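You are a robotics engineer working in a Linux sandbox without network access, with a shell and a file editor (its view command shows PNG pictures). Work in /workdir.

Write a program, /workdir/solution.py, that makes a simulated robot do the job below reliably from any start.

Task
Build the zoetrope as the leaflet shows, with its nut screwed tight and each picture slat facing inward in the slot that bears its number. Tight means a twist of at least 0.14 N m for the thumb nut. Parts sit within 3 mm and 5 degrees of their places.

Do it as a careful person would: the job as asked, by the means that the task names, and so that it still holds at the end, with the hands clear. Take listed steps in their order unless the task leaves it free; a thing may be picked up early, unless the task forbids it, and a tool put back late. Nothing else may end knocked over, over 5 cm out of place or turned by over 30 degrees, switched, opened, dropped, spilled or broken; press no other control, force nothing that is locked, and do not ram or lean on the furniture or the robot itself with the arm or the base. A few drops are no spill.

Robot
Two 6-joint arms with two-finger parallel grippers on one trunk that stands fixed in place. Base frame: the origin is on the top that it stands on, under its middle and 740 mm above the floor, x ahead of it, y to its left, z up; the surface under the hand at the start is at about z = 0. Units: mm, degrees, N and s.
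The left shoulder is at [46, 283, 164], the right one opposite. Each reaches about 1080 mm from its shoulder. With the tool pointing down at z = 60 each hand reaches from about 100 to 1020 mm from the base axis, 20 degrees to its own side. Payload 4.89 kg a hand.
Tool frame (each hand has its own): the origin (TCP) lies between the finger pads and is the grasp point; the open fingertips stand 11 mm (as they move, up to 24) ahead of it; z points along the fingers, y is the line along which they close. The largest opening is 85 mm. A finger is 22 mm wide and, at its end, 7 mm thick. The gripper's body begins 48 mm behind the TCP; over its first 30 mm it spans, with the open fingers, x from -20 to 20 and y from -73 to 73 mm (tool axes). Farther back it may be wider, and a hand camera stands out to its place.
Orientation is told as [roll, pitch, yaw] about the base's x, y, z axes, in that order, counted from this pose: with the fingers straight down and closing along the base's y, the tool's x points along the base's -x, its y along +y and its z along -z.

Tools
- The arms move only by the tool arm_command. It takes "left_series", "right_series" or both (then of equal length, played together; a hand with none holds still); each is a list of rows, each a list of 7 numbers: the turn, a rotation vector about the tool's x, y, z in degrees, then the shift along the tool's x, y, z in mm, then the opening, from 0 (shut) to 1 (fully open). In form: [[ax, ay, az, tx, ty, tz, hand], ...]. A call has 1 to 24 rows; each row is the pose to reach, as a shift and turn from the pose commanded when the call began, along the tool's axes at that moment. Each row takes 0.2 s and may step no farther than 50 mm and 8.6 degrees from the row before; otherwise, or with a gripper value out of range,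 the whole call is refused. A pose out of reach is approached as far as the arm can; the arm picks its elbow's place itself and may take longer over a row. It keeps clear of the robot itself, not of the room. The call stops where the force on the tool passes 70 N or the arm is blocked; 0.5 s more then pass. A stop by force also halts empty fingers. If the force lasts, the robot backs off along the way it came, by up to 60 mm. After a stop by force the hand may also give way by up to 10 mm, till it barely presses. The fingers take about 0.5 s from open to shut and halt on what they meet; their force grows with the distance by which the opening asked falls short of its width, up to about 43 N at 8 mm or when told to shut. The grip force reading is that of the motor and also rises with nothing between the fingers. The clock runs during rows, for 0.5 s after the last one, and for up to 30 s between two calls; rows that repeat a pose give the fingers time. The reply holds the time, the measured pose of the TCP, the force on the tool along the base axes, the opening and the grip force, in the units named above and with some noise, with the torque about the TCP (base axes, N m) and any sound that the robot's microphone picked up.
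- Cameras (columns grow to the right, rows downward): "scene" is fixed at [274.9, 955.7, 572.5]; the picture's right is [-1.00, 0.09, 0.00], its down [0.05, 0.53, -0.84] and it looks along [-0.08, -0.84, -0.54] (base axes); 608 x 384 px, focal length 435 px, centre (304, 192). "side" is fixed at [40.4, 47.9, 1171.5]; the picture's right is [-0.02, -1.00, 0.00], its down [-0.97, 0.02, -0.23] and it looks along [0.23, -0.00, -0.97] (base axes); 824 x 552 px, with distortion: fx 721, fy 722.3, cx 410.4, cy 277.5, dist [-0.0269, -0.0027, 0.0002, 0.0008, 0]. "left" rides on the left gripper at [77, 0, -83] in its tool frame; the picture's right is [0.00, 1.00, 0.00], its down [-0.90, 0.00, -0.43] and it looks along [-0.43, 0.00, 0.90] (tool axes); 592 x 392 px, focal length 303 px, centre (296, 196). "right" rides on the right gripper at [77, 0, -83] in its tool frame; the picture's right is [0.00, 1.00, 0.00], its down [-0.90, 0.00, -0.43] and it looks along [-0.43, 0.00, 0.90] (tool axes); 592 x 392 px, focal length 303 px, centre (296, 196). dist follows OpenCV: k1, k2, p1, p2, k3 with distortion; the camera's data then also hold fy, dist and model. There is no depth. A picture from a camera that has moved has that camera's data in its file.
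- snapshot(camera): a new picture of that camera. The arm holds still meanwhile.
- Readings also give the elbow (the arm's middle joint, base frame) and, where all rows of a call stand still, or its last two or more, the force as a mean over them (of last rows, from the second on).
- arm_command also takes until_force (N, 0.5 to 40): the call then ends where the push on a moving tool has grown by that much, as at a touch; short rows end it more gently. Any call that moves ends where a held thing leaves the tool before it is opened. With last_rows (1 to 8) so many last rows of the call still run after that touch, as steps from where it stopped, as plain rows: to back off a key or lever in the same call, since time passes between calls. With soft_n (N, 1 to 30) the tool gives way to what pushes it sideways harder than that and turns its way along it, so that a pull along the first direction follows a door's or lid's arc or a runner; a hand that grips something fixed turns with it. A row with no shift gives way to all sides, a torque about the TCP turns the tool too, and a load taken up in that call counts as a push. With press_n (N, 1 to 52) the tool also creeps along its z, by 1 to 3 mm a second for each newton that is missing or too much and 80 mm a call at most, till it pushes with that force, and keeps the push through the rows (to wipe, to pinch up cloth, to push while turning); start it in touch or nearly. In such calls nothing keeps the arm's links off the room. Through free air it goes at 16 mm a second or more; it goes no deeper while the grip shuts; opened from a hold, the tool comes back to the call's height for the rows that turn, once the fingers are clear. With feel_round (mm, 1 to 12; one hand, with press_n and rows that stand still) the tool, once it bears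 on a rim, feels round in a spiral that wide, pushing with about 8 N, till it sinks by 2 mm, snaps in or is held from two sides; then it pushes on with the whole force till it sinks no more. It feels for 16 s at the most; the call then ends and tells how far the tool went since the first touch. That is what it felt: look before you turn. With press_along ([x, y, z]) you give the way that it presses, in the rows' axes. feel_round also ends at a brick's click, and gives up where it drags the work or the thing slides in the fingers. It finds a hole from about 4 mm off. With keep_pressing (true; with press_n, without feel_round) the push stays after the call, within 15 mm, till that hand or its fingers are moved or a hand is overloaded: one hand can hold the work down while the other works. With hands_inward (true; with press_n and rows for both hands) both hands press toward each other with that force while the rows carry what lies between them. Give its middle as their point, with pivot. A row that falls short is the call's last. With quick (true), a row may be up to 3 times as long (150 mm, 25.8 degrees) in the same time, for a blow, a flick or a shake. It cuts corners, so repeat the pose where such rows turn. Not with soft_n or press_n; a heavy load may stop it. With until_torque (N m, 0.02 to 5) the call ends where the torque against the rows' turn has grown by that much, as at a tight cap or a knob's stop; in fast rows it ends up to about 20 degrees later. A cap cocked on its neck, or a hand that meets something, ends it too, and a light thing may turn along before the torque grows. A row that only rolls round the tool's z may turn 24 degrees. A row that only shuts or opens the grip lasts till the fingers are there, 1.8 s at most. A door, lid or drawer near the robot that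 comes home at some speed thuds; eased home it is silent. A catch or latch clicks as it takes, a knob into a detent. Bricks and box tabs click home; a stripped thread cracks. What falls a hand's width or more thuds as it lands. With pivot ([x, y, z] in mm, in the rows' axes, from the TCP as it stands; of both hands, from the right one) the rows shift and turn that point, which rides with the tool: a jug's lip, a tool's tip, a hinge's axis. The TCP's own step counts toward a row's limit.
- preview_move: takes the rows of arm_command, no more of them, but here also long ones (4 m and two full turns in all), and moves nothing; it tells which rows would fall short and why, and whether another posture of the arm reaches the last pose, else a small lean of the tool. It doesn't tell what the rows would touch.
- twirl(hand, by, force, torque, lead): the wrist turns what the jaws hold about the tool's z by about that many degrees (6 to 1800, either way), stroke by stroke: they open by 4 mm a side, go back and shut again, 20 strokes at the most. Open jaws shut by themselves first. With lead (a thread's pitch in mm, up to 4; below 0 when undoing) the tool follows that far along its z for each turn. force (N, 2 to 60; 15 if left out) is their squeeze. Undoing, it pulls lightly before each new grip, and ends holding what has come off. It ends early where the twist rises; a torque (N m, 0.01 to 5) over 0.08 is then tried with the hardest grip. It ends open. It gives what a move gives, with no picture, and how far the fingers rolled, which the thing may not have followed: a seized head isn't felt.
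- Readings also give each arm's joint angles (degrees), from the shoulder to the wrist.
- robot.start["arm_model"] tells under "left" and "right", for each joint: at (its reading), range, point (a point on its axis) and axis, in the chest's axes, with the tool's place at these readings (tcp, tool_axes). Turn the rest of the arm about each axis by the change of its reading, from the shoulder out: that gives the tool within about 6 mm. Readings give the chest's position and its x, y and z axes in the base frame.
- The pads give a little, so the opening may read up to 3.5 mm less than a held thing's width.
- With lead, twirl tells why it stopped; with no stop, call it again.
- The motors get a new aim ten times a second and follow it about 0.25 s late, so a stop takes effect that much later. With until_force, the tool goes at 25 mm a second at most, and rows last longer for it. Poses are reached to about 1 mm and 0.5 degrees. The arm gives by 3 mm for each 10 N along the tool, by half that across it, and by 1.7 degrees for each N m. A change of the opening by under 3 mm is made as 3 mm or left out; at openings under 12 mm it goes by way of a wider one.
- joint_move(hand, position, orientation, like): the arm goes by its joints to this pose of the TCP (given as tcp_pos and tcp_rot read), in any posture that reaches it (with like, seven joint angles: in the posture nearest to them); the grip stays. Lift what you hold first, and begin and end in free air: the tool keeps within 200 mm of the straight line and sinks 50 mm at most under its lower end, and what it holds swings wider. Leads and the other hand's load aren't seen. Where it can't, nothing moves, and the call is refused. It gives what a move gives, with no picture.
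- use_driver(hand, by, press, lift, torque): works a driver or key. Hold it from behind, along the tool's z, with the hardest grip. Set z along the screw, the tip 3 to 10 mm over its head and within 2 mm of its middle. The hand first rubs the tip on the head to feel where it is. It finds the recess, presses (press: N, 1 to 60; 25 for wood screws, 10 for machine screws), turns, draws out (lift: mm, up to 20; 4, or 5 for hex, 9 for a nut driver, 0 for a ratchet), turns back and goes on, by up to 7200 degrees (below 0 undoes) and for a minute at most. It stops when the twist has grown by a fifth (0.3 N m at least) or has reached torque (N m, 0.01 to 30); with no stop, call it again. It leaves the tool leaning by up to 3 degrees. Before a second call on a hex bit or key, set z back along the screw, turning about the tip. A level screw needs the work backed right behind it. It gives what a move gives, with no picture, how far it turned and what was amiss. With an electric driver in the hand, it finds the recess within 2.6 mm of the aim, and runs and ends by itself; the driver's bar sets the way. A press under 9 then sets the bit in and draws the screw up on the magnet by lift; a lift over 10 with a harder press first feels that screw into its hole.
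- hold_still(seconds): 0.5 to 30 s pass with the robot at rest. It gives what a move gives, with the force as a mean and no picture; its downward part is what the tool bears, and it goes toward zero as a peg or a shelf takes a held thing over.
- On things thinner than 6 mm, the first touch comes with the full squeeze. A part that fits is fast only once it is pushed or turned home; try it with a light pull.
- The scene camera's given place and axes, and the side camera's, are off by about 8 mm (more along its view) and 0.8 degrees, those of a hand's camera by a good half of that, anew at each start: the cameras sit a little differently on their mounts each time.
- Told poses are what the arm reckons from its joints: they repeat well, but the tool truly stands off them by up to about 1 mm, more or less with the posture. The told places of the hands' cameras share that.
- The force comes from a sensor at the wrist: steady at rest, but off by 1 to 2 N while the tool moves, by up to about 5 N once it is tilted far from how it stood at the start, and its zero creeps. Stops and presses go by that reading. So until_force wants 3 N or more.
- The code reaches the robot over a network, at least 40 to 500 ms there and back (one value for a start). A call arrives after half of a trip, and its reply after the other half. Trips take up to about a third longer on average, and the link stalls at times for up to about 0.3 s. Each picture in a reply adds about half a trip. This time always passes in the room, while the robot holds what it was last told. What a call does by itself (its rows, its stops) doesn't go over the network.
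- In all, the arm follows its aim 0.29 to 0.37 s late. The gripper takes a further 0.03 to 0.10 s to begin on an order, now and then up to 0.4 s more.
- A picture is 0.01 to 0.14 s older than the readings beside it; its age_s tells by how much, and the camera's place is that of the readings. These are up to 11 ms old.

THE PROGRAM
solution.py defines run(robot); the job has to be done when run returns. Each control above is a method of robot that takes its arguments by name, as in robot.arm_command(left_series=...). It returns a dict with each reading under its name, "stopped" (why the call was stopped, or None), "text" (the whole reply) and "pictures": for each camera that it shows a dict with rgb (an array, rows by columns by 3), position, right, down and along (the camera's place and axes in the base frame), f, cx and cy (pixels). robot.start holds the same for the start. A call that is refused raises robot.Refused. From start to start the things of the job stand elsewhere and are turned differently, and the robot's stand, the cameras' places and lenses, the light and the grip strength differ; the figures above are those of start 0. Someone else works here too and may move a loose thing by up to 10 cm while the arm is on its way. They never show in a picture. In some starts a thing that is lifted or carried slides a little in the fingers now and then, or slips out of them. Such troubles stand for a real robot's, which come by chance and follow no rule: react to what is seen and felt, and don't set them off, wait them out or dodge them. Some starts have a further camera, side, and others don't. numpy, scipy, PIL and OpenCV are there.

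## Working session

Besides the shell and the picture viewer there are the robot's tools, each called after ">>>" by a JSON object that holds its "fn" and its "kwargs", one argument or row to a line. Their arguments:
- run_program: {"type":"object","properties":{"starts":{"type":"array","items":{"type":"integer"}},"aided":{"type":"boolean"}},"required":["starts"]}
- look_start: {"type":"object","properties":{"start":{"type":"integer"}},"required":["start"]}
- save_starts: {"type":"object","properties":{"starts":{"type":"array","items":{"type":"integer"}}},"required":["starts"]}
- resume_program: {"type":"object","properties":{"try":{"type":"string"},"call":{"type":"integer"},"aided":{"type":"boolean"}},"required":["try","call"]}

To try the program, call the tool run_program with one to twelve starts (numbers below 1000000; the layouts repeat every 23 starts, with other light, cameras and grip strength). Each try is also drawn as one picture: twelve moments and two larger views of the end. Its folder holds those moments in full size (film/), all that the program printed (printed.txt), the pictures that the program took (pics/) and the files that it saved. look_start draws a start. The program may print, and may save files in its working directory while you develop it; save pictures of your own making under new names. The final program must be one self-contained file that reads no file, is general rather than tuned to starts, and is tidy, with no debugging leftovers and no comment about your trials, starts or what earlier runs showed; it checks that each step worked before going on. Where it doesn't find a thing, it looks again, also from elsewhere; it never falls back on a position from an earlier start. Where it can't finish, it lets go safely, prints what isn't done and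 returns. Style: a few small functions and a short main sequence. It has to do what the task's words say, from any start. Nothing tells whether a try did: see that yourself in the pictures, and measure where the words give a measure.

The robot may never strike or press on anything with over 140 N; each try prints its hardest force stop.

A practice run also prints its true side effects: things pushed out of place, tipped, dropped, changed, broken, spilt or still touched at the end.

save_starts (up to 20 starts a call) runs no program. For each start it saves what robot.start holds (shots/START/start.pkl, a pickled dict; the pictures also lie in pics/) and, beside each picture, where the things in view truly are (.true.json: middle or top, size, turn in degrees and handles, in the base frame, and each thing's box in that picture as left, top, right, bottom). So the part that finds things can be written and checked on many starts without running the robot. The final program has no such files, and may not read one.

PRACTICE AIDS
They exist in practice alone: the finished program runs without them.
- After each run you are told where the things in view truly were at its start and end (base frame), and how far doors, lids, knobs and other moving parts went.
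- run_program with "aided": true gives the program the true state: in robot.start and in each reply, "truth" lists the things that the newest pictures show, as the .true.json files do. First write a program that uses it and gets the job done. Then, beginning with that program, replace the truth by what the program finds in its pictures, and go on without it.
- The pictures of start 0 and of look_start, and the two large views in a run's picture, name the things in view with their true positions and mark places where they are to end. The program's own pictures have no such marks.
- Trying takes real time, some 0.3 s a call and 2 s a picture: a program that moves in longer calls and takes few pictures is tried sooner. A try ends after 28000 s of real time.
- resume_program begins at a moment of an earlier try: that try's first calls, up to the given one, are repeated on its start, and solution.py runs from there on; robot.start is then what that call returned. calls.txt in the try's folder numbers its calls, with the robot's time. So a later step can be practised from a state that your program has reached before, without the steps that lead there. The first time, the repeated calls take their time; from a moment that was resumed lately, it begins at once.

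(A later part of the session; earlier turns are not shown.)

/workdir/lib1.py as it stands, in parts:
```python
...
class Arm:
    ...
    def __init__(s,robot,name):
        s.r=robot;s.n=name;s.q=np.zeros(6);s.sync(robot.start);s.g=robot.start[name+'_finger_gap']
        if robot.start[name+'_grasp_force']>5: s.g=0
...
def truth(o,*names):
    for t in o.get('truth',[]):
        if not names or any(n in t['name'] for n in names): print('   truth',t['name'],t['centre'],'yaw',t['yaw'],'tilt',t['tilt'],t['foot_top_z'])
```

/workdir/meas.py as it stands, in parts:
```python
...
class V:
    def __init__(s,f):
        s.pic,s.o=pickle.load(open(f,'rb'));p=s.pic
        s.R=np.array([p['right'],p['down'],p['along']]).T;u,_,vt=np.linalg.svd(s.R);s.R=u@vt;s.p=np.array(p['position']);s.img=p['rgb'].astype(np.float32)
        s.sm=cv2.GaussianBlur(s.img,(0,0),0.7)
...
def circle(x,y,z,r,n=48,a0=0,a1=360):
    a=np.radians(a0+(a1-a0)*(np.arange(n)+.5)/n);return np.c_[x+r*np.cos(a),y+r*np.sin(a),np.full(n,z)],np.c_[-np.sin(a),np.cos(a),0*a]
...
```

View /workdir/v/a.png

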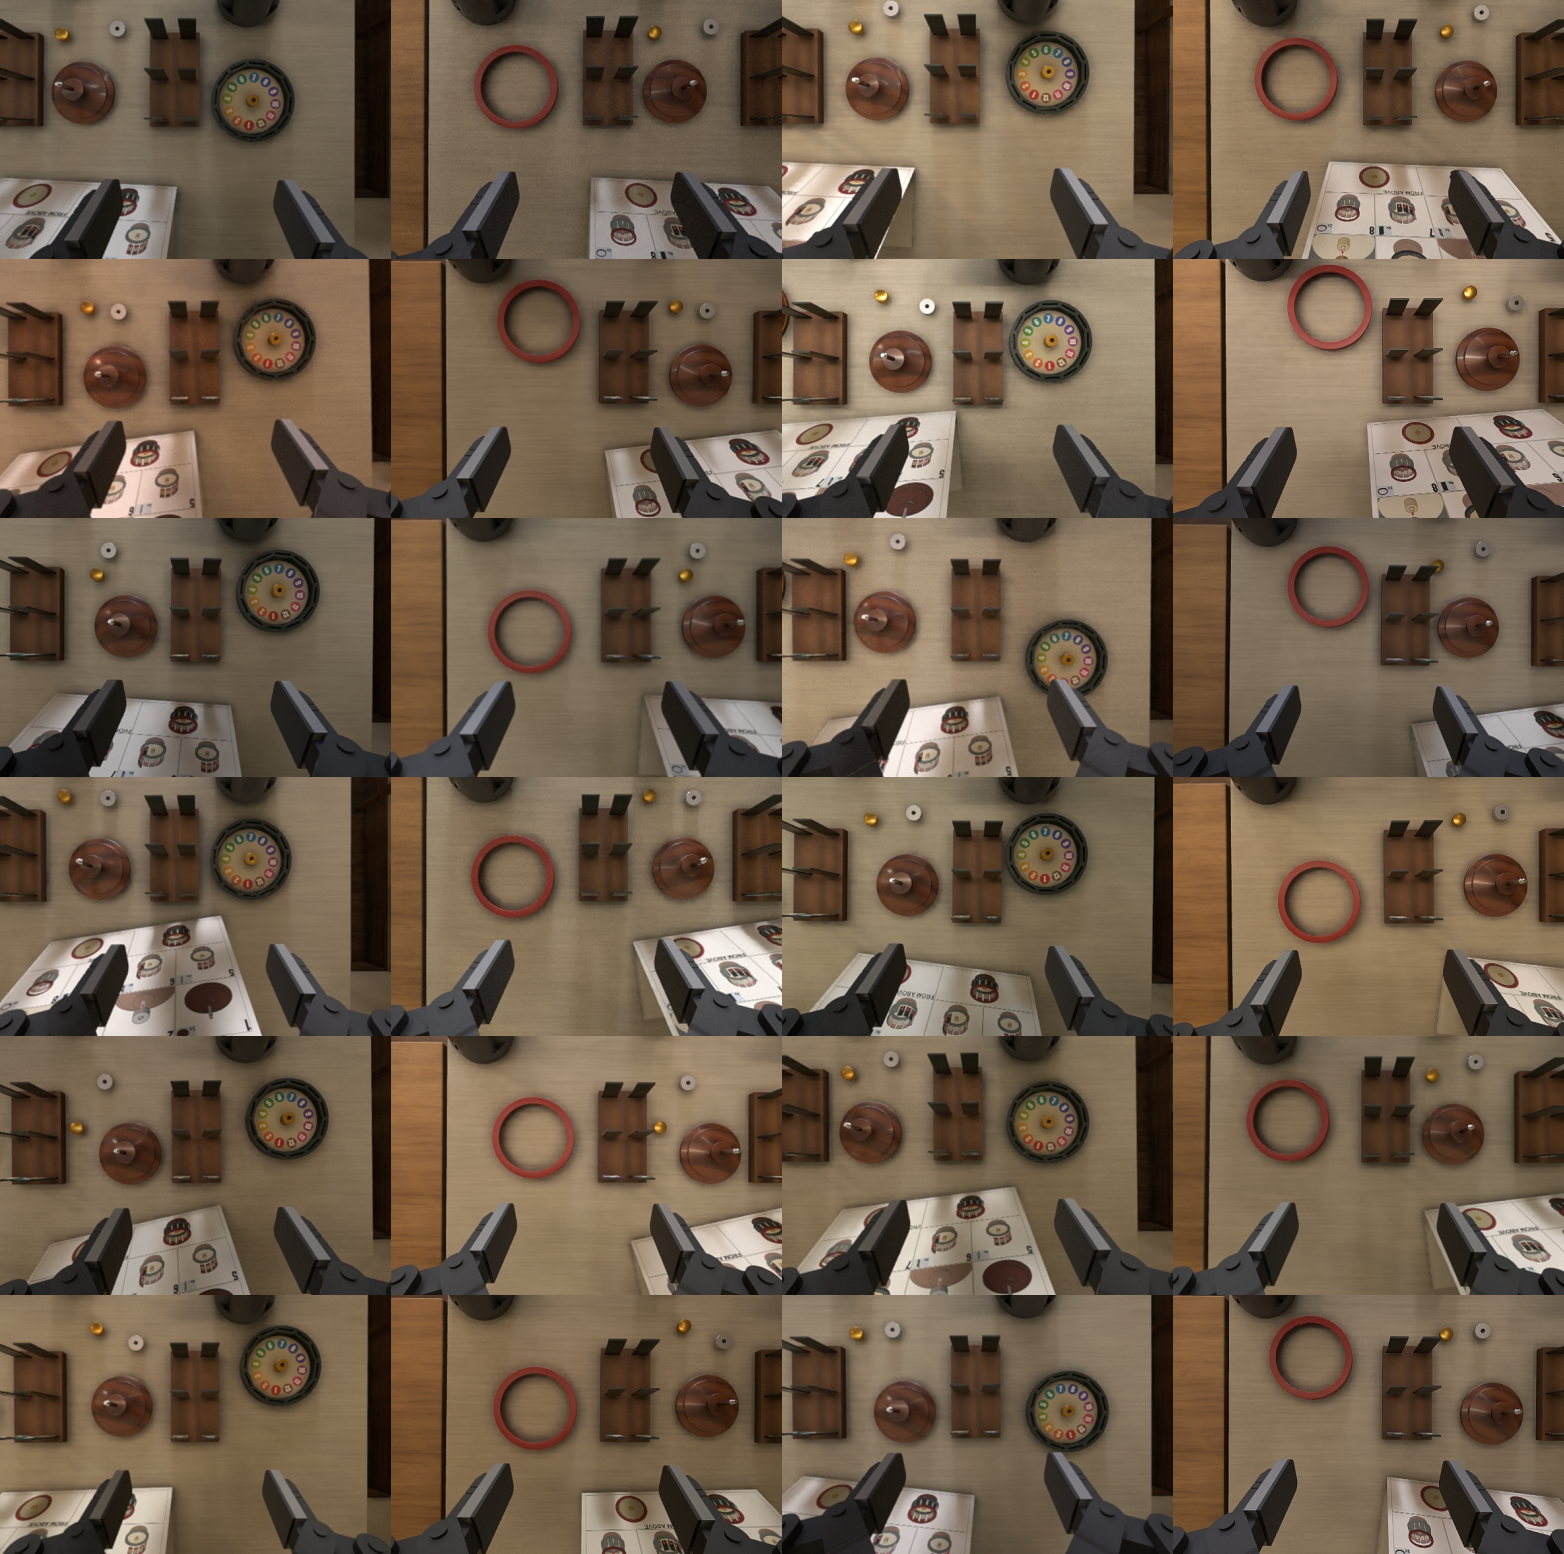

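```bash
cd /workdir; python3 - <<'E'
import pickle,glob,cv2,numpy as np
L,st,TR=pickle.load(open('runs/011_start9/log.pkl','rb'))
for l in L:
    t=[t['centre'] for t in l['truth'] if 'foot' in t['name']];print(l['tag'],l['side'],l['state']['t'],l['state'][l['side']+'_tcp_pos'],t)
L,st,TR=pickle.load(open('runs/011_start8/log.pkl','rb'))
ims=[l['pic']['rgb'][...,::-1] for l in L[2:14]]
cv2.imwrite('v/a.png',np.vstack([np.hstack(ims[i:i+3]) for i in range(0,12,3)]))
E
```

```text
survey left 2.0 [419.6, 299.6, 380.9] [[306.0, 37.0, 50.0]]
survey right 4.5 [420.3, -170.1, 380.6] [[306.0, 37.0, 50.0]]
middle left 9.0 [245.5, 36.9, 299.0] [[306.0, 37.0, 50.0]]
foot left 14.4 [306.8, 37.8, 150.7] [[239.0, 92.0, 50.0]]
foot left 18.6 [306.2, 36.7, 149.9] [[239.0, 92.0, 50.0]]
foot left 22.8 [306.3, 36.6, 149.5] [[239.0, 92.0, 50.0]]
foot left 25.4 [237.4, 175.0, 300.5] [[239.0, 92.0, 50.0]]
foot left 29.5 [159.6, 79.3, 299.8] [[239.0, 92.0, 50.0]]
rackA left 34.8 [179.3, 223.1, 169.8] [[239.0, 92.0, 50.0]]
rackB left 36.6 [275.6, 247.9, 170.2] [[239.0, 92.0, 50.0]]
slat left 40.1 [235.4, 215.3, 149.7] [[239.0, 92.0, 50.0]]
slat left 42.0 [330.0, 281.0, 149.3] [[239.0, 92.0, 50.0]]
drum left 46.1 [316.3, 389.4, 189.9] [[239.0, 92.0, 50.0]]
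middle right 53.9 [178.3, 92.2, 300.9] [[239.0, 92.0, 50.0]]
foot right 57.5 [239.6, 92.8, 149.6] [[239.0, 92.0, 50.0]]
foot right 61.6 [238.9, 92.2, 150.6] [[239.0, 92.0, 50.0]]
foot right 65.7 [238.7, 92.2, 150.1] [[239.0, 92.0, 50.0]]
foot right 68.5 [90.9, 48.2, 298.9] [[239.0, 92.0, 50.0]]
foot right 72.6 [172.2, -44.8, 300.1] [[239.0, 92.0, 50.0]]
rackA right 76.0 [180.3, -103.0, 170.4] [[239.0, 92.0, 50.0]]
rackB right 77.9 [275.7, -128.3, 169.6] [[239.0, 92.0, 50.0]]
slat right 81.4 [233.9, -95.8, 150.6] [[239.0, 92.0, 50.0]]
slat right 83.3 [330.4, -160.7, 149.4] [[239.0, 92.0, 50.0]]
hoop right 86.8 [294.8, -359.4, 201.2] [[239.0, 92.0, 50.0]]
collar right 94.0 [137.3, 89.4, 99.4] [[239.0, 92.0, 50.0]]
```

View /workdir/v/a.png

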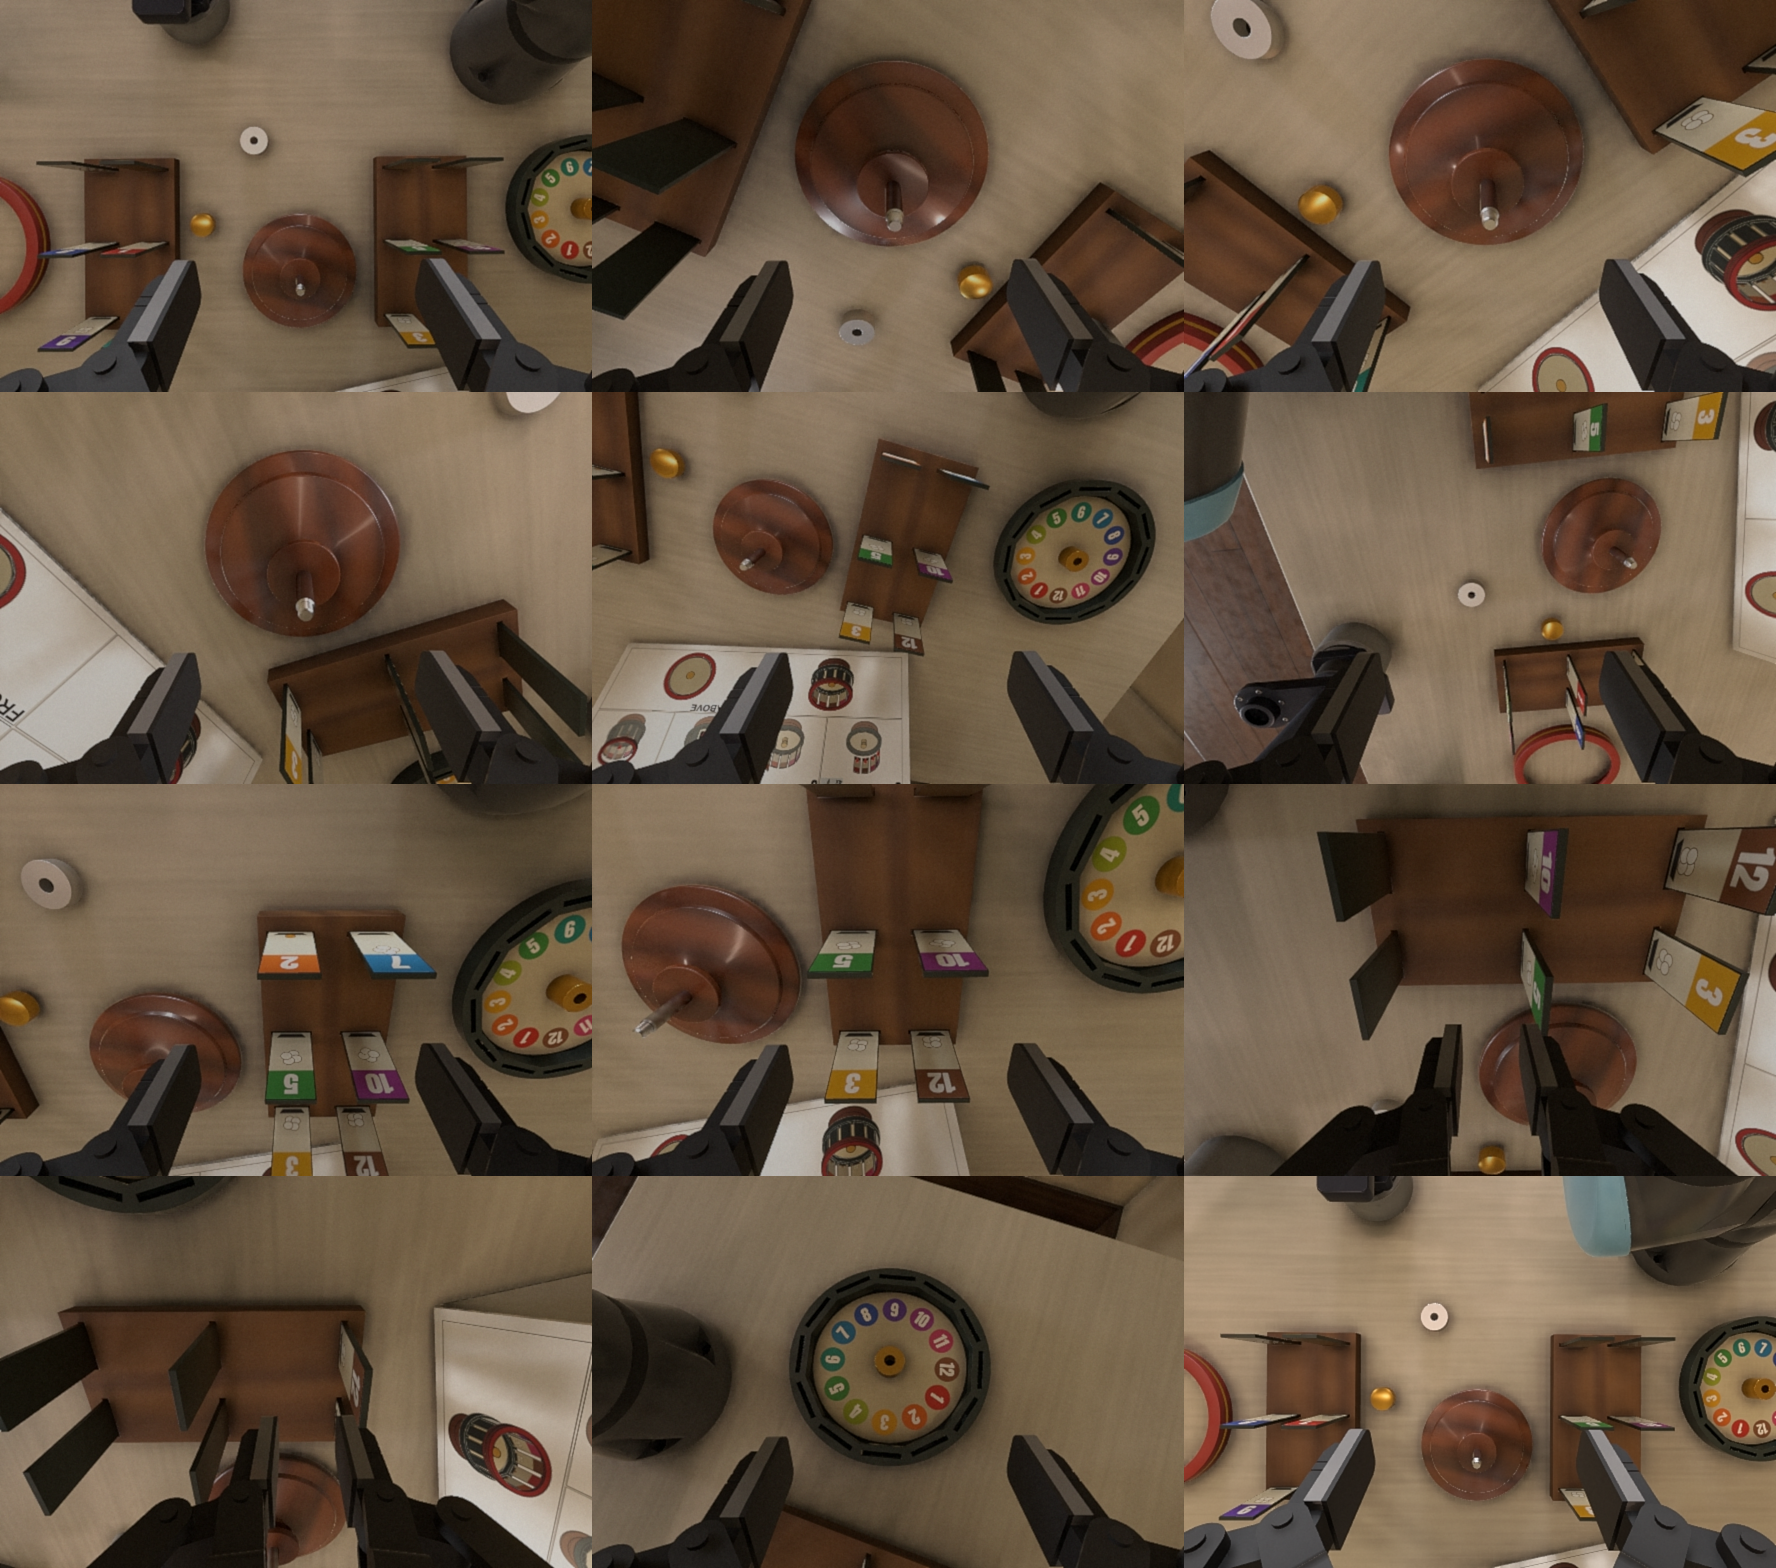

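```bash
cd /workdir && cat > src/p1_geometry.py <<'E'
"""Builds the zoetrope: collar, drum and thumb nut on the spindle, twelve slats in their slots, hoop on top.

Only the hand cameras are used. Parts are found by matching edge models to the pictures.
Units: mm, degrees, N. A hand's pose is [x, y, z, yaw, pitch, roll]; a frame is a 4 x 4 matrix.
"""
import cv2
import numpy as np
from numpy.linalg import inv, norm
from scipy.optimize import linear_sum_assignment
from scipy.spatial.transform import Rotation


class Trouble(Exception):
    """A step did not work."""


# ---------------------------------------------------------------- geometry

DOWN = np.diag([-1.0, 1.0, -1.0, 1.0])


def frame(x=0, y=0, z=0, yaw=0, pitch=0, roll=0):
    matrix = np.eye(4)
    matrix[:3, :3] = Rotation.from_euler("ZYX", [yaw, pitch, roll], degrees=True).as_matrix()
    matrix[:3, 3] = x, y, z
    return matrix


def tool_frame(pose):
    return frame(*pose) @ DOWN


def carry(matrix, points):
    return points @ matrix[:3, :3].T + matrix[:3, 3]


def wrap(angle):
    return (angle + 180) % 360 - 180


def yaw_of(matrix):
    return np.degrees(np.arctan2(matrix[1, 0], matrix[0, 0]))


def tilt_of(matrix):
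    return np.degrees(np.arccos(np.clip(matrix[2, 2], -1, 1)))


def apart(a, b):
    return norm(a[:3, 3] - b[:3, 3])


def raised(pose, height):
    return pose + [0, 0, height, 0, 0, 0]


def box(x, y, z, radius=0):
    """A solid as (frame, half sizes, radius of its upright edges), from three spans."""
    spans = np.array([x, y, z], float)
    return frame(*spans.mean(1)), np.ptp(spans, axis=1) / 2, radius


def cylinder(radius, z):
    return box((-radius, radius), (-radius, radius), z, radius)


def placed(matrix, solids):
    return [(matrix @ local, half, radius) for local, half, radius in solids]


def corners(solid):
    signs = np.array(np.meshgrid(*[(-1, 1)] * 3)).reshape(3, -1).T
    return carry(solid[0], signs * solid[1])


def distance(solid, points):
    """How far the nearest of the points is from the solid; below zero inside it."""
    matrix, half, radius = solid
    x, y, z = (np.abs((points - matrix[:3, 3]) @ matrix[:3, :3]) - half + [radius, radius, 0]).T
    side = np.hypot(np.maximum(x, 0), np.maximum(y, 0)) + np.minimum(np.maximum(x, y), 0) - radius
    return np.min(np.hypot(np.maximum(side, 0), np.maximum(z, 0)) + np.minimum(np.maximum(side, z), 0))


E
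cat > src/p2_models.py <<'E'
# ---------------------------------------------------------------- what the parts look like

COLOURS = np.log([(.90, .30, .29), (1.05, .57, .30), (1.10, .86, .33), (.77, .90, .37), (.37, .75, .44),
                  (.25, .72, .78), (.26, .65, 1.12), (.35, .48, 1.10), (.55, .42, 1.07), (.79, .39, .92),
                  (1.0, .40, .73), (.66, .46, .38)])  # of the numbers 1 to 12, against cream
# A tint weighs the step in log colour from inside an edge to outside it; a clear edge gives 1 or more.
DARK, RED = np.array([1., 1., 1.]), np.array([-4., 4., 0.])
BRASS, STEEL = np.array([0., -2.5, 2.5]), np.array([7., 0., -7.])


def edge(points, along, outward, tint, wall=0):
    """Rows of [point, tangent, outward normal, tint, height of the wall below that may stand in its way]."""
    columns = np.broadcast_arrays(points, along, outward, tint)
    return np.column_stack([*columns, np.full(len(points), wall)]).astype(float)


def ring(radius, z, tint, count=48, wall=0, at=(0, 0), inward=False):
    angle = 2 * np.pi * (np.arange(count) + .5) / count
    out = np.column_stack([np.cos(angle), np.sin(angle), 0 * angle])
    return edge(radius * out + [*at, z], np.cross([0, 0, 1], out), -out if inward else out, tint, wall)


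def line(a, b, outward, tint, count, wall=0):
    a, b = np.array(a, float), np.array(b, float)
    return edge(a + np.outer((np.arange(count) + 1) / (count + 1), b - a), (b - a) / norm(b - a), outward, tint, wall)


def rectangle(x, y, z, tint, counts, wall=0):
    return np.vstack([line((s * x, -y, z), (s * x, y, z), (s, 0, 0), tint, counts[0], wall) for s in (-1, 1)]
                     + [line((-x, s * y, z), (x, s * y, z), (0, s, 0), tint, counts[1], wall) for s in (-1, 1)])


def turned(edges, matrix):
    turn = matrix[:3, :3].T
    return np.hstack([carry(matrix, edges[:, :3]), edges[:, 3:6] @ turn, edges[:, 6:9] @ turn, edges[:, 9:]])


def against_cream(number):
    colour = COLOURS[number - 1]
    return -2.5 * colour / (colour @ colour)


def slot(number, radius=86.3, z=6):
    """In the drum's frame: where that number's slat stands, its x pointing outward."""
    return frame(yaw=30 - 30 * number) @ frame(radius, 0, z)


def drum_edges():
    discs = [turned(ring(12.1, 0, against_cream(n), 16), slot(n, 57.25)) for n in range(1, 13)]
    slots = [turned(rectangle(2.2, 18.3, 0, DARK, (5, 1)), slot(n, z=19.6)) for n in range(1, 13)]
    return np.vstack(discs + slots)


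def slat_edges(number=None):
    """The picture side, which faces -x: its coloured band and the cream field below."""
    band = against_cream(number) if number else np.array([.7, 1., 1.])
    parts = [line((-2, -17.5, 65.7), (-2, 17.5, 65.7), (0, 0, -1), band, 10),
             line((-2, -17.5, 94), (-2, 17.5, 94), (0, 0, 1), -DARK - (band - band.mean()), 10)]
    for s in (-1, 1):
        parts.append(line((-2, s * 17.5, 65.7), (-2, s * 17.5, 94), (0, s, 0), band.mean() - band, 8))
        parts.append(line((-2, s * 17.5, 22), (-2, s * 17.5, 65.7), (0, s, 0), -DARK, 12))
    return np.vstack(parts)


EDGES = {
    "foot": ring(75, 10, RED, 96, wall=10),
    "collar": np.vstack([ring(18, 14, STEEL, 32), ring(5.2, 14, DARK, 16)]),
    "nut": ring(15, 15, BRASS, 32, wall=15),
    "drum": drum_edges(),
    "hoop": np.vstack([ring(97, 20, RED / 2, 64, wall=20), ring(80, 20, RED / 2, 64, wall=20, inward=True)]),
    "rack": rectangle(109, 57.5, 20, RED, (12, 22), wall=20),
}
DRUM_OUTLINE = np.vstack([ring(96, 19.6, DARK, 36, wall=19.6), ring(74, 6, -DARK, 36), ring(14, 26, BRASS, 8, wall=20)])


E
cat > src/p3_vision.py <<'E'
# ---------------------------------------------------------------- seeing

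CAMERA = frame(76.84, 0, -83.14, 90, 0, -25.55)  # in the tool's frame
MOUNT_PLAY = np.array([5, 5, 7, .5, .5, .5])  # how far a camera may sit off, in its own axes
ON_TABLE = np.array([20, 20, 0, 10, 0, 0])  # how far a fit may move a thing: x, y, z, yaw, pitch, roll


class View:
    """A hand camera's picture in log colour, with a mask of what is hidden."""

    def __init__(self, hand, picture, screens):
        self.hand, self.focal = hand, picture["f"]
        self.centre = np.array([picture["cx"], picture["cy"]]) - .5
        self.told = np.eye(4)
        self.told[:3, :3] = Rotation.from_matrix(np.transpose([picture[k] for k in ("right", "down", "along")])).as_matrix()
        self.told[:3, 3] = picture["position"] - hand.camera_bias
        self.tool = self.told @ inv(CAMERA)
        self.image = np.log(cv2.GaussianBlur(picture["rgb"].astype(np.float32), (0, 0), .7) + 6)
        self.fingers = self.mask(placed(self.tool, fingers(hand.read("finger_gap"))))
        self.hidden = self.fingers | self.mask(screens)

    def eye(self):
        return (self.told @ self.hand.mount)[:3, 3]

    def project(self, points, mount=None):
        local = carry(inv(self.told @ (self.hand.mount if mount is None else mount)), points)
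        return self.focal * local[..., :2] / np.maximum(local[..., 2:], 5) + self.centre

    def mask(self, solids):
        mask = np.zeros(self.image.shape[:2], np.uint8)
        for solid in solids:
            cv2.fillConvexPoly(mask, cv2.convexHull(self.project(corners(solid)).round().astype(np.int32)), 1)
        mask[[0, -1]] = mask[:, [0, -1]] = 1
        return cv2.dilate(mask, np.ones((7, 7), np.uint8)) > 0

    def lookup(self, table, pixels):
        column, row = np.moveaxis(pixels.round().astype(int), -1, 0)
        return table[np.clip(row, 0, table.shape[0] - 1), np.clip(column, 0, table.shape[1] - 1)]

    def sample(self, pixels):
        return cv2.remap(self.image, pixels.astype(np.float32), None, cv2.INTER_LINEAR, borderMode=cv2.BORDER_REPLICATE)

    def colour(self, points):
        """The median log colour at those of the points that show, or None."""
        pixels = self.project(points)
        shown = ~self.lookup(self.hidden, pixels)
        return np.median(self.lookup(self.image, pixels[shown]), 0) if shown.mean() > .5 else None


def outline(edges, eye):
    """The edges' points as seen from the eye: where a wall faces it, the foot of that wall."""
    facing = ((eye[..., None, :] - edges[:, :3]) * edges[:, 6:9]).sum(-1) > 0
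    return edges[:, :3] - (facing * edges[:, 12])[..., None] * [0, 0, 1]


def scan(view, edges, base, shifts, width):
    """For each shift of the base frame, the share of the edges that the picture bears out."""
    edges = turned(edges, base)
    points = outline(edges, view.eye() - shifts) + shifts[:, None]
    inner, outer = (view.project(points + side * width * edges[:, 6:9]) for side in (-1, 1))
    shown = ~view.lookup(view.hidden, inner) & ~view.lookup(view.hidden, outer)
    step = ((view.lookup(view.image, outer) - view.lookup(view.image, inner)) * edges[:, 9:12]).sum(-1)
    return (np.clip(step, -.5, 1) * shown).sum(1) / np.maximum(shown.sum(1), .5 * len(edges))


def search(view, edges, base, span, step, yaws=(0,), allowed=None):
    """The best matching frame within a span (x, y) of the base frame, and its score."""
    axes = [np.arange(-reach, reach + .1, step) for reach in span]
    shifts = np.array(np.meshgrid(*axes, [0])).reshape(3, -1).T
    if allowed:
        shifts = shifts[allowed(shifts + base[:3, 3])]
    best = -1, base
    for yaw in yaws:
        for part in np.array_split(shifts, len(shifts) // 2000 + 1) if len(shifts) else ():
            scores = scan(view, edges, base @ frame(yaw=yaw), part, max(1.5, .9 * step))
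            if scores.max() > best[0]:
                best = scores.max(), frame(*part[scores.argmax()]) @ base @ frame(yaw=yaw)
    return best


def match(view, edges, matrix, reach):
    """Pairs each visible model point with the clearest fitting edge within reach (pixels) along its normal."""
    points = outline(edges, carry(inv(matrix), view.eye()))
    pixels, ahead, beyond = (view.project(carry(matrix, points + shift)) for shift in (0, edges[:, 3:6], edges[:, 6:9]))
    along = (ahead - pixels) / norm(ahead - pixels, axis=1, keepdims=True)
    normal = along[:, ::-1] * [-1, 1]
    normal *= np.sign(((beyond - pixels) * normal).sum(1, keepdims=True))
    offsets = np.arange(-reach - 1, reach + 1.1, .25)
    across = pixels[:, None] + offsets[:, None] * normal[:, None]
    profile = sum(view.sample(across + side * along[:, None]) for side in (-1, 0, 1)) / 3
    slope = ((profile[:, 8:] - profile[:, :-8]) * edges[:, None, 9:12]).sum(-1)
    peak = np.clip(slope.argmax(1), 1, slope.shape[1] - 2)
    before, top, after = (slope[np.arange(len(peak)), peak + k] for k in (-1, 0, 1))
    offset = offsets[4:][peak] + .125 * (before - after) / np.minimum(before - 2 * top + after, -1e-6)
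    shown = ~view.lookup(view.hidden, pixels)
    good = shown & (top > .25) & (top >= before) & (top >= after)
    return points[good], (pixels + offset[:, None] * normal)[good], normal[good], shown.sum()


def fit(views, edges, start, freedom, tune=False, reaches=(6, 4, 2.5, 2)):
    """Moves a model from its start until it lies on the pictures' edges; with tune, the camera's mount too.

    Returns the frame and the share of the visible model points that lie on an edge.
    """
    hand = views[0].hand
    scale = np.r_[freedom, MOUNT_PLAY * tune]
    free = np.flatnonzero(scale)
    state = np.zeros(12)

    def misses(state, pairs):
        matrix, mount = start @ frame(*state[:6]), frame(*state[6:]) if tune else hand.mount
        return np.concatenate([((view.project(carry(matrix, points), mount) - pixels) * normals).sum(1)
                               for view, (points, pixels, normals, _) in zip(views, pairs)])

    for reach in reaches:
        if tune:
            hand.mount = frame(*state[6:])
        pairs = [match(view, edges, start @ frame(*state[:6]), reach) for view in views]
        for _ in range(4):
            miss = misses(state, pairs)
            slopes = np.transpose([(misses(state + .01 * np.eye(12)[k], pairs) - miss) / .01 for k in free])
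            weighted = slopes.T / (1 + (miss / (reach / 4)) ** 2)
            prior = scale[free] ** -2.0
            state[free] -= np.linalg.solve(weighted @ slopes + np.diag(prior), weighted @ miss + prior * state[free])
    if tune:
        hand.mount = frame(*state[6:])
    shown = max(sum(pair[3] for pair in pairs), .3 * len(edges) * len(views))
    return start @ frame(*state[:6]), (np.abs(misses(state, pairs)) < 1).sum() / shown


def unlikeness(colour):
    """How far a log colour, taken against cream, is from each number's colour."""
    difference = colour - COLOURS
    return norm(difference - .7 * difference.mean(1, keepdims=True), axis=1)


def number_drum(view, drum):
    """Turns the drum's frame by whole slots until each disc has its number's colour."""
    cream = view.colour(carry(drum, ring(36, 6, DARK)[:, :3]))
    discs = [view.colour(carry(drum @ slot(n, 57.25), ring(10, 0, DARK, 16)[:, :3])) for n in range(1, 13)]
    costs = np.zeros(12)
    for k, colour in enumerate(discs):
        if colour is not None and cream is not None:
            costs += np.roll(np.minimum(unlikeness(colour - cream), .6), -k)
    return drum @ frame(yaw=30 * costs.argmin())


def band_colour(view, slat):
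    def patch(ys, zs):
        return view.colour(carry(slat, np.array([(-2, y, z) for y in ys for z in zs])))
    band, cream = (patch((-14, -12, 12, 14), zs) for zs in (range(70, 91, 4), range(48, 63, 3)))
    return None if band is None or cream is None else band - cream


def fingers(gap):
    half = gap / 2
    tip = finger_tip(gap)
    return [box((-x, x), (side * inner, side * outer), z) for side in (-1, 1) for x, inner, outer, z in (
        (11, half, half + 8, (tip - 38, tip)), (11, half, half + 17, (tip - 45, tip - 14)),
        (19.5, half, half + 26, (-48, tip - 34)), (19.5, half / 2, half / 2 + 50, (-48, tip / 2 - 38)))]


def finger_tip(gap):
    """How far ahead of the TCP the fingertips stand at that opening."""
    return np.sqrt(57 ** 2 - (gap / 2 - 7) ** 2) - 33.2


E
cat > off.py <<'E'
import pickle,glob,sys,time
def load_src(*parts):
    g={}
    exec(compile(''.join(open(f).read() for p in parts for f in sorted(glob.glob(f'/workdir/src/{p}_*.py'))),'src','exec'),g);return g
globals().update({k:v for k,v in load_src('p1','p2','p3').items() if not k.startswith('__')})
np.set_printoptions(precision=2,suppress=True,linewidth=200)
class FH:
    def __init__(s,side,st):
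        s.side=side;s.mount=np.eye(4);s.state=st;r,p,y=st[side+'_tcp_rot']
        s.camera_bias=st['pictures'][side]['position']-(tool_frame([*st[side+'_tcp_pos'],y,p,r])@CAMERA)[:3,3]
    def read(s,k): return s.state[s.side+'_'+k]
def load(s):
    L,st,TR=pickle.load(open(glob.glob(f'/workdir/runs/01[01]_start{s}/log.pkl')[0],'rb'))
    return L,{h:FH(h,st) for h in('left','right')},TR
def view(l,H,screens=()):
    h=H[l['side']];h.state=l['state'];v=View(h,l['pic'],screens);v.rgb=l['pic']['rgb'];v.truth={t['name'].split()[-1]:t for t in l.get('truth') or []};return v
def draw(v,items,scale=2,mask=False,crop=None):
    im=cv2.resize((255*(v.rgb[...,::-1]/255)**.7).astype(np.uint8),None,fx=scale,fy=scale,interpolation=cv2.INTER_CUBIC)
    if mask:
        cs,_=cv2.findContours(cv2.resize(v.hidden.astype(np.uint8),None,fx=scale,fy=scale),cv2.RETR_LIST,cv2.CHAIN_APPROX_NONE);cv2.drawContours(im,cs,-1,(0,255,0),1)
    for e,T in items:
        for a in v.project(carry(T,outline(e,carry(inv(T),v.eye())))): 
            if abs(a).max()<2000: cv2.circle(im,tuple(int(x) for x in np.round(((a+.5)*scale-.5)*16)),16,(255,255,0),-1,cv2.LINE_AA,4)
    if crop is not None:
        c=(v.project(np.array(crop[0],float))*scale).astype(int);r=crop[1]
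        im=cv2.copyMakeBorder(im,r+600,r+600,r+600,r+600,0)[max(0,c[1]+600):,max(0,c[0]+600):][:2*r,:2*r]
    return im
def sheet(ims,cols,out='v/a.png'):
    h=max(i.shape[0] for i in ims);w=max(i.shape[1] for i in ims)
    ims=[cv2.copyMakeBorder(i,0,h-i.shape[0],0,w-i.shape[1],0) for i in ims]
    while len(ims)%cols: ims.append(np.zeros_like(ims[0]))
    cv2.imwrite(out,np.vstack([np.hstack(ims[i:i+cols]) for i in range(0,len(ims),cols)]))
def par(T): return np.r_[T[:3,3],Rotation.from_matrix(T[:3,:3]).as_euler('ZYX',degrees=True)]
E
cat > t1.py <<'E'
from off import *
print(CAMERA)
for s in range(12):
    L,H,TR=load(s)
    vs=[view(l,H) for l in L if l['tag']=='survey'];out=[]
    for name,k,edges,step,yaws in(('foot',0,EDGES['foot'][::3],5,(0,)),('drum',0,DRUM_OUTLINE,5,(0,)),('hoop',1,EDGES['hoop'][::2],5,(0,)),('collar',0,EDGES['collar'],3,(0,)),('nut',0,EDGES['nut'],4,(0,))):
        t=time.time();v=vs[k]
        sc,T=search(v,edges,frame(290,300-470*k),(220,400),step,yaws)
        sc2,T2=search(v,edges,frame(290,300-470*k),(220,400),step,yaws,allowed=lambda p:norm(p-T[:3,3],axis=1)>40)
        tr=v.truth.get(name,{'centre':[0,0]})['centre'][:2]
        out.append(f'{name} {sc:.2f}/{sc2:.2f} {np.round(T[:2,3]-tr).astype(int)} {np.round(T2[:2,3]).astype(int) if sc2>.5 else ""} {time.time()-t:.1f}s')
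    print(s,' | '.join(out))
E
export OMP_NUM_THREADS=1 OPENBLAS_NUM_THREADS=1; python3 t1.py
```

```text
[[  0.    -0.9   -0.43  76.84]
 [  1.     0.     0.     0.  ]
 [  0.    -0.43   0.9  -83.14]
 [  0.     0.     0.     1.  ]]
0 foot 0.94/0.46 [6 0]  0.1s | drum 0.99/0.31 [7 6]  0.5s | hoop 0.77/0.16 [4 6]  0.4s | collar 0.89/0.72 [3 4] [268 461] 0.8s | nut 1.00/0.94 [318 440] [162 -16] 0.2s
1 foot 0.94/0.47 [-3 -3]  0.2s | drum 0.99/0.31 [-2  1]  0.6s | hoop 0.81/0.16 [4 4]  0.3s | collar 0.94/0.72 [-3 -3] [211 497] 0.6s | nut 1.00/0.99 [146   8] [254 468] 0.2s
2 foot 0.95/0.54 [ 2 -3] [265 490] 0.2s | drum 0.96/0.31 [-5  2]  0.5s | hoop 0.80/0.16 [-1 -1]  0.3s | collar 0.89/0.74 [-3 -1] [214 491] 0.6s | nut 0.99/0.97 [270 492] [194  40] 0.3s
3 foot 0.98/0.47 [-2  2]  0.2s | drum 0.97/0.31 [0 1]  0.5s | hoop 0.64/0.17 [-3 -3]  0.3s | collar 0.90/0.67 [2 1] [232 503] 0.7s | nut 0.99/0.98 [274 476] [166  68] 0.3s
4 foot 0.94/0.48 [-2  3]  0.2s | drum 0.99/0.32 [-3  5]  0.4s | hoop 0.83/0.18 [-3 -2]  0.3s | collar 0.94/0.71 [-7  4] [208 518] 0.6s | nut 0.99/0.98 [214  64] [254 500] 0.2s
5 foot 0.85/0.57 [-1  2] [415 515] 0.2s | drum 0.98/0.33 [-6  0]  0.4s | hoop 0.88/0.17 [ 3 -1]  0.3s | collar 0.90/0.73 [-1  1] [367 533] 0.6s | nut 1.00/0.99 [178   0] [418 516] 0.2s
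6 foot 0.88/0.51 [4 4] [270 430] 0.1s | drum 0.98/0.36 [4 1]  0.4s | hoop 0.86/0.14 [-2 -3]  0.3s | collar 0.86/0.73 [5 6] [235 467] 0.6s | nut 0.98/0.91 [126 -12] [274 432] 0.2s
7 foot 0.95/0.49 [-2  5]  0.1s | drum 0.95/0.31 [5 3]  0.4s | hoop 0.90/0.20 [2 4]  0.3s | collar 0.93/0.74 [-2  4] [208 455] 0.6s | nut 1.00/1.00 [178  48] [262 468] 0.2s
8 foot 0.98/0.50 [6 5]  0.1s | drum 0.97/0.29 [0 6]  0.4s | hoop 0.85/0.13 [ 2 -4]  0.3s | collar 0.95/0.76 [7 4] [226 539] 0.6s | nut 0.99/0.99 [274 524] [298  20] 0.2s
9 foot 0.79/0.49 [4 8]  0.2s | drum 1.00/0.31 [-2  6]  0.4s | hoop 0.84/0.15 [4 0]  0.3s | collar 0.95/0.73 [1 6] [256 512] 0.6s | nut 0.98/0.98 [166  -8] [282 468] 0.2s
10 foot 0.79/0.54 [7 5] [245 505] 0.2s | drum 1.00/0.31 [ 8 -5]  0.5s | hoop 0.88/0.16 [ 2 -1]  0.4s | collar 0.95/0.74 [8 2] [223 548] 0.6s | nut 0.99/0.95 [158  64] [246 504] 0.3s
11 foot 0.87/0.53 [-7  3] [350 515] 0.2s | drum 0.98/0.29 [-8 -1]  0.5s | hoop 0.82/0.17 [-4  0]  0.3s | collar 0.92/0.76 [-3  0] [301 521] 0.6s | nut 0.97/0.94 [170  16] [358 520] 0.2s
```

```bash
cd /workdir && cat > t2.py <<'E'
from off import *
FE=np.vstack([line((-11,s*42.5,11),(11,s*42.5,11),(0,-s,0),DARK*.6,6) for s in(-1,1)])
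def calib(s,L,H):
    for side in H:
        vs=[view(l,H) for l in L if l['side']==side and l['tag']=='foot']
        tr=vs[0].truth['foot']['centre'];E=EDGES['foot']
        T=frame(*tr[:2])
        # each view on its own first, then together
        Ts=[search(v,E[::2],T,(18,18),2)[1] for v in vs]
        T=frame(*np.mean([t[:3,3] for t in Ts],0))
        T,sup=fit(vs,E,T,np.array([20,20,0,0,0,0]),True,(18,12,7,4,2.5,2))
        yield side,vs,T,sup,tr
if __name__=='__main__':
  ims=[];M={}
  for s in range(12):
    L,H,TR=load(s)
    for side,vs,T,sup,tr in calib(s,L,H):
        each=[fit([v],EDGES['foot'],T,np.array([20,20,20,0,0,0]))[0][:3,3]-T[:3,3] for v in vs]
        M[s,side]=H[side].mount
        print(s,side[0],f'{sup:.2f}',T[:2,3]-tr[:2],par(H[side].mount),'each',np.abs(each).max(0),end=' ')
        if side=='left':
            v=[view(l,H) for l in L if l['tag']=='drum'][0];t=v.truth['drum'];D,sup=fit([v],EDGES['drum'],frame(*t['centre'][:2],0,t['yaw']+90),np.array([9,9,9,9,9,9]));print('drum',f'{sup:.2f}',par(D)-[*t['centre'][:2],0,t['yaw']+90,0,0],end='')
        print()
        if s in(0,2,5):
            v=vs[1];ims.append(draw(v,[(EDGES['foot'],T),(FE,v.tool)],mask=True)[::2,::2] if 0 else cv2.resize(draw(v,[(EDGES['foot'],T),(FE,v.tool)],mask=True),None,fx=.75,fy=.75,interpolation=cv2.INTER_AREA))
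  sheet(ims,2);pickle.dump(M,open('v/M.pkl','wb'))
E
export OMP_NUM_THREADS=1 OPENBLAS_NUM_THREADS=1; time python3 t2.py
```

```text
0 l 0.78 [0.48 0.44] [-1.36 -5.42  4.57 -0.34 -0.26  0.02] each [3.36 2.78 4.62] drum 0.98 [ 0.67 -0.1   1.01  0.03 -0.17  0.09]
0 r 0.79 [ 0.92 -0.18] [-4.07 -0.79  6.44 -0.06 -0.45  0.2 ] each [2.69 2.47 4.06] 
1 l 0.78 [0.39 0.25] [ 0.82 -0.25  3.49  0.07 -0.05 -0.18] each [2.9  2.46 4.22] drum 0.96 [ 0.48 -0.89  0.89  0.1  -0.06  0.06]
1 r 0.79 [ 1.08 -0.52] [-8.39 -3.03 -4.78 -0.15  0.5  -0.16] each [2.9  2.39 3.87] 
2 l 0.76 [0.09 0.16] [-2.55  4.35  0.3   0.29  0.31  0.24] each [3.37 2.93 4.47] drum 0.88 [-0.19 -0.98  0.39  0.19 -0.32  0.2 ]
2 r 0.80 [0.33 0.3 ] [ 2.99 -2.11 -2.83 -0.39  0.13 -0.55] each [2.7  2.15 4.14] 
3 l 0.84 [ 0.53 -0.13] [-2.37  1.18 -0.55 -0.07  0.04  0.06] each [3.34 2.75 4.92] drum 0.99 [ 1.06 -0.62  1.23 -0.43 -0.25 -0.01]
3 r 0.84 [ 0.37 -0.55] [-3.57  0.51  7.85  0.02  0.39 -0.36] each [2.63 2.25 3.62] 
4 l 0.80 [ 0.02 -0.22] [-1.81  2.7   0.91 -0.47 -0.14 -0.06] each [3.1  2.45 4.5 ] drum 0.98 [ 0.    0.15  1.23 -0.19 -0.23  0.12]
4 r 0.79 [-0.16 -0.25] [-0.68  2.53  1.66  0.19 -0.15 -0.08] each [2.78 2.48 4.65] 
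5 l 0.78 [-0.55 -0.3 ] [-0.8   2.12 -6.59 -0.12 -0.02 -0.24] each [3.64 2.86 5.36] drum 0.90 [ 0.07 -2.08  0.13  0.45  0.06  0.25]
5 r 0.82 [ 0.08 -0.18] [ -0.15  -2.32 -10.63  -0.36   0.33   0.13] each [2.76 2.26 4.61] 
6 l 0.79 [-0.02 -0.25] [-0.56 -0.93 -5.83  0.06 -0.27 -0.03] each [2.51 2.33 4.25] drum 0.97 [-0.03 -0.44  0.88  0.25 -0.14  0.14]
6 r 0.79 [ 0.03 -0.31] [ 0.73  2.26 -3.34  0.02  0.24  0.06] each [2.91 2.14 4.72] 
7 l 0.81 [-0.03  0.46] [ 1.2  -1.54 -4.43 -0.76 -0.24 -0.22] each [3.32 2.61 5.39] drum 1.00 [ 0.98  0.02  1.31 -0.07 -0.18  0.06]
7 r 0.81 [-0.38  0.74] [-1.06 -3.51 -1.04  0.38 -0.43 -0.21] each [2.63 2.41 3.5 ] 
8 l 0.80 [0.12 0.54] [-4.39 -2.46 -2.58  0.54 -0.11  0.04] each [3.24 2.52 5.09] drum 0.99 [ 0.42 -0.08  1.35  0.34  0.02  0.12]
8 r 0.79 [-0.18  0.6 ] [ 1.26 -1.55 -9.17 -0.08  0.18  0.18] each [2.77 2.5  3.72] 
9 l 0.73 [-1.06  1.7 ] [-1.35  1.36 -1.3   0.47 -0.57  0.05] each [2.09 1.8  3.85] drum 0.96 [-0.54  0.36  1.97  0.43 -0.08  0.11]
9 r 0.80 [0.36 0.39] [ 0.5   1.04 -4.84  0.   -0.1   0.71] each [3.01 2.49 4.25] 
10 l 0.78 [-0.24 -0.59] [ -1.43  -8.35 -13.21  -0.06   0.08  -0.42] each [3.21 2.41 5.03] drum 0.94 [-0.41 -0.7   1.27  0.48 -0.04  0.14]
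10 r 0.79 [-0.32 -0.44] [ 0.4   0.41  0.55 -0.52 -0.21  0.34] each [2.68 2.02 4.55] 
11 l 0.80 [0.26 0.48] [ 2.44  4.27 -5.14 -0.03 -0.36 -0.2 ] each [2.66 2.29 5.09] drum 0.93 [ 0.59 -0.38  1.13  0.28 -0.3   0.23]
11 r 0.81 [-0.84  0.2 ] [ 0.18  1.46 -1.08 -0.31 -0.13 -0.01] each [2.23 2.02 3.8 ] 
real	0m3.772s
user	0m3.648s
sys	0m0.132s
```

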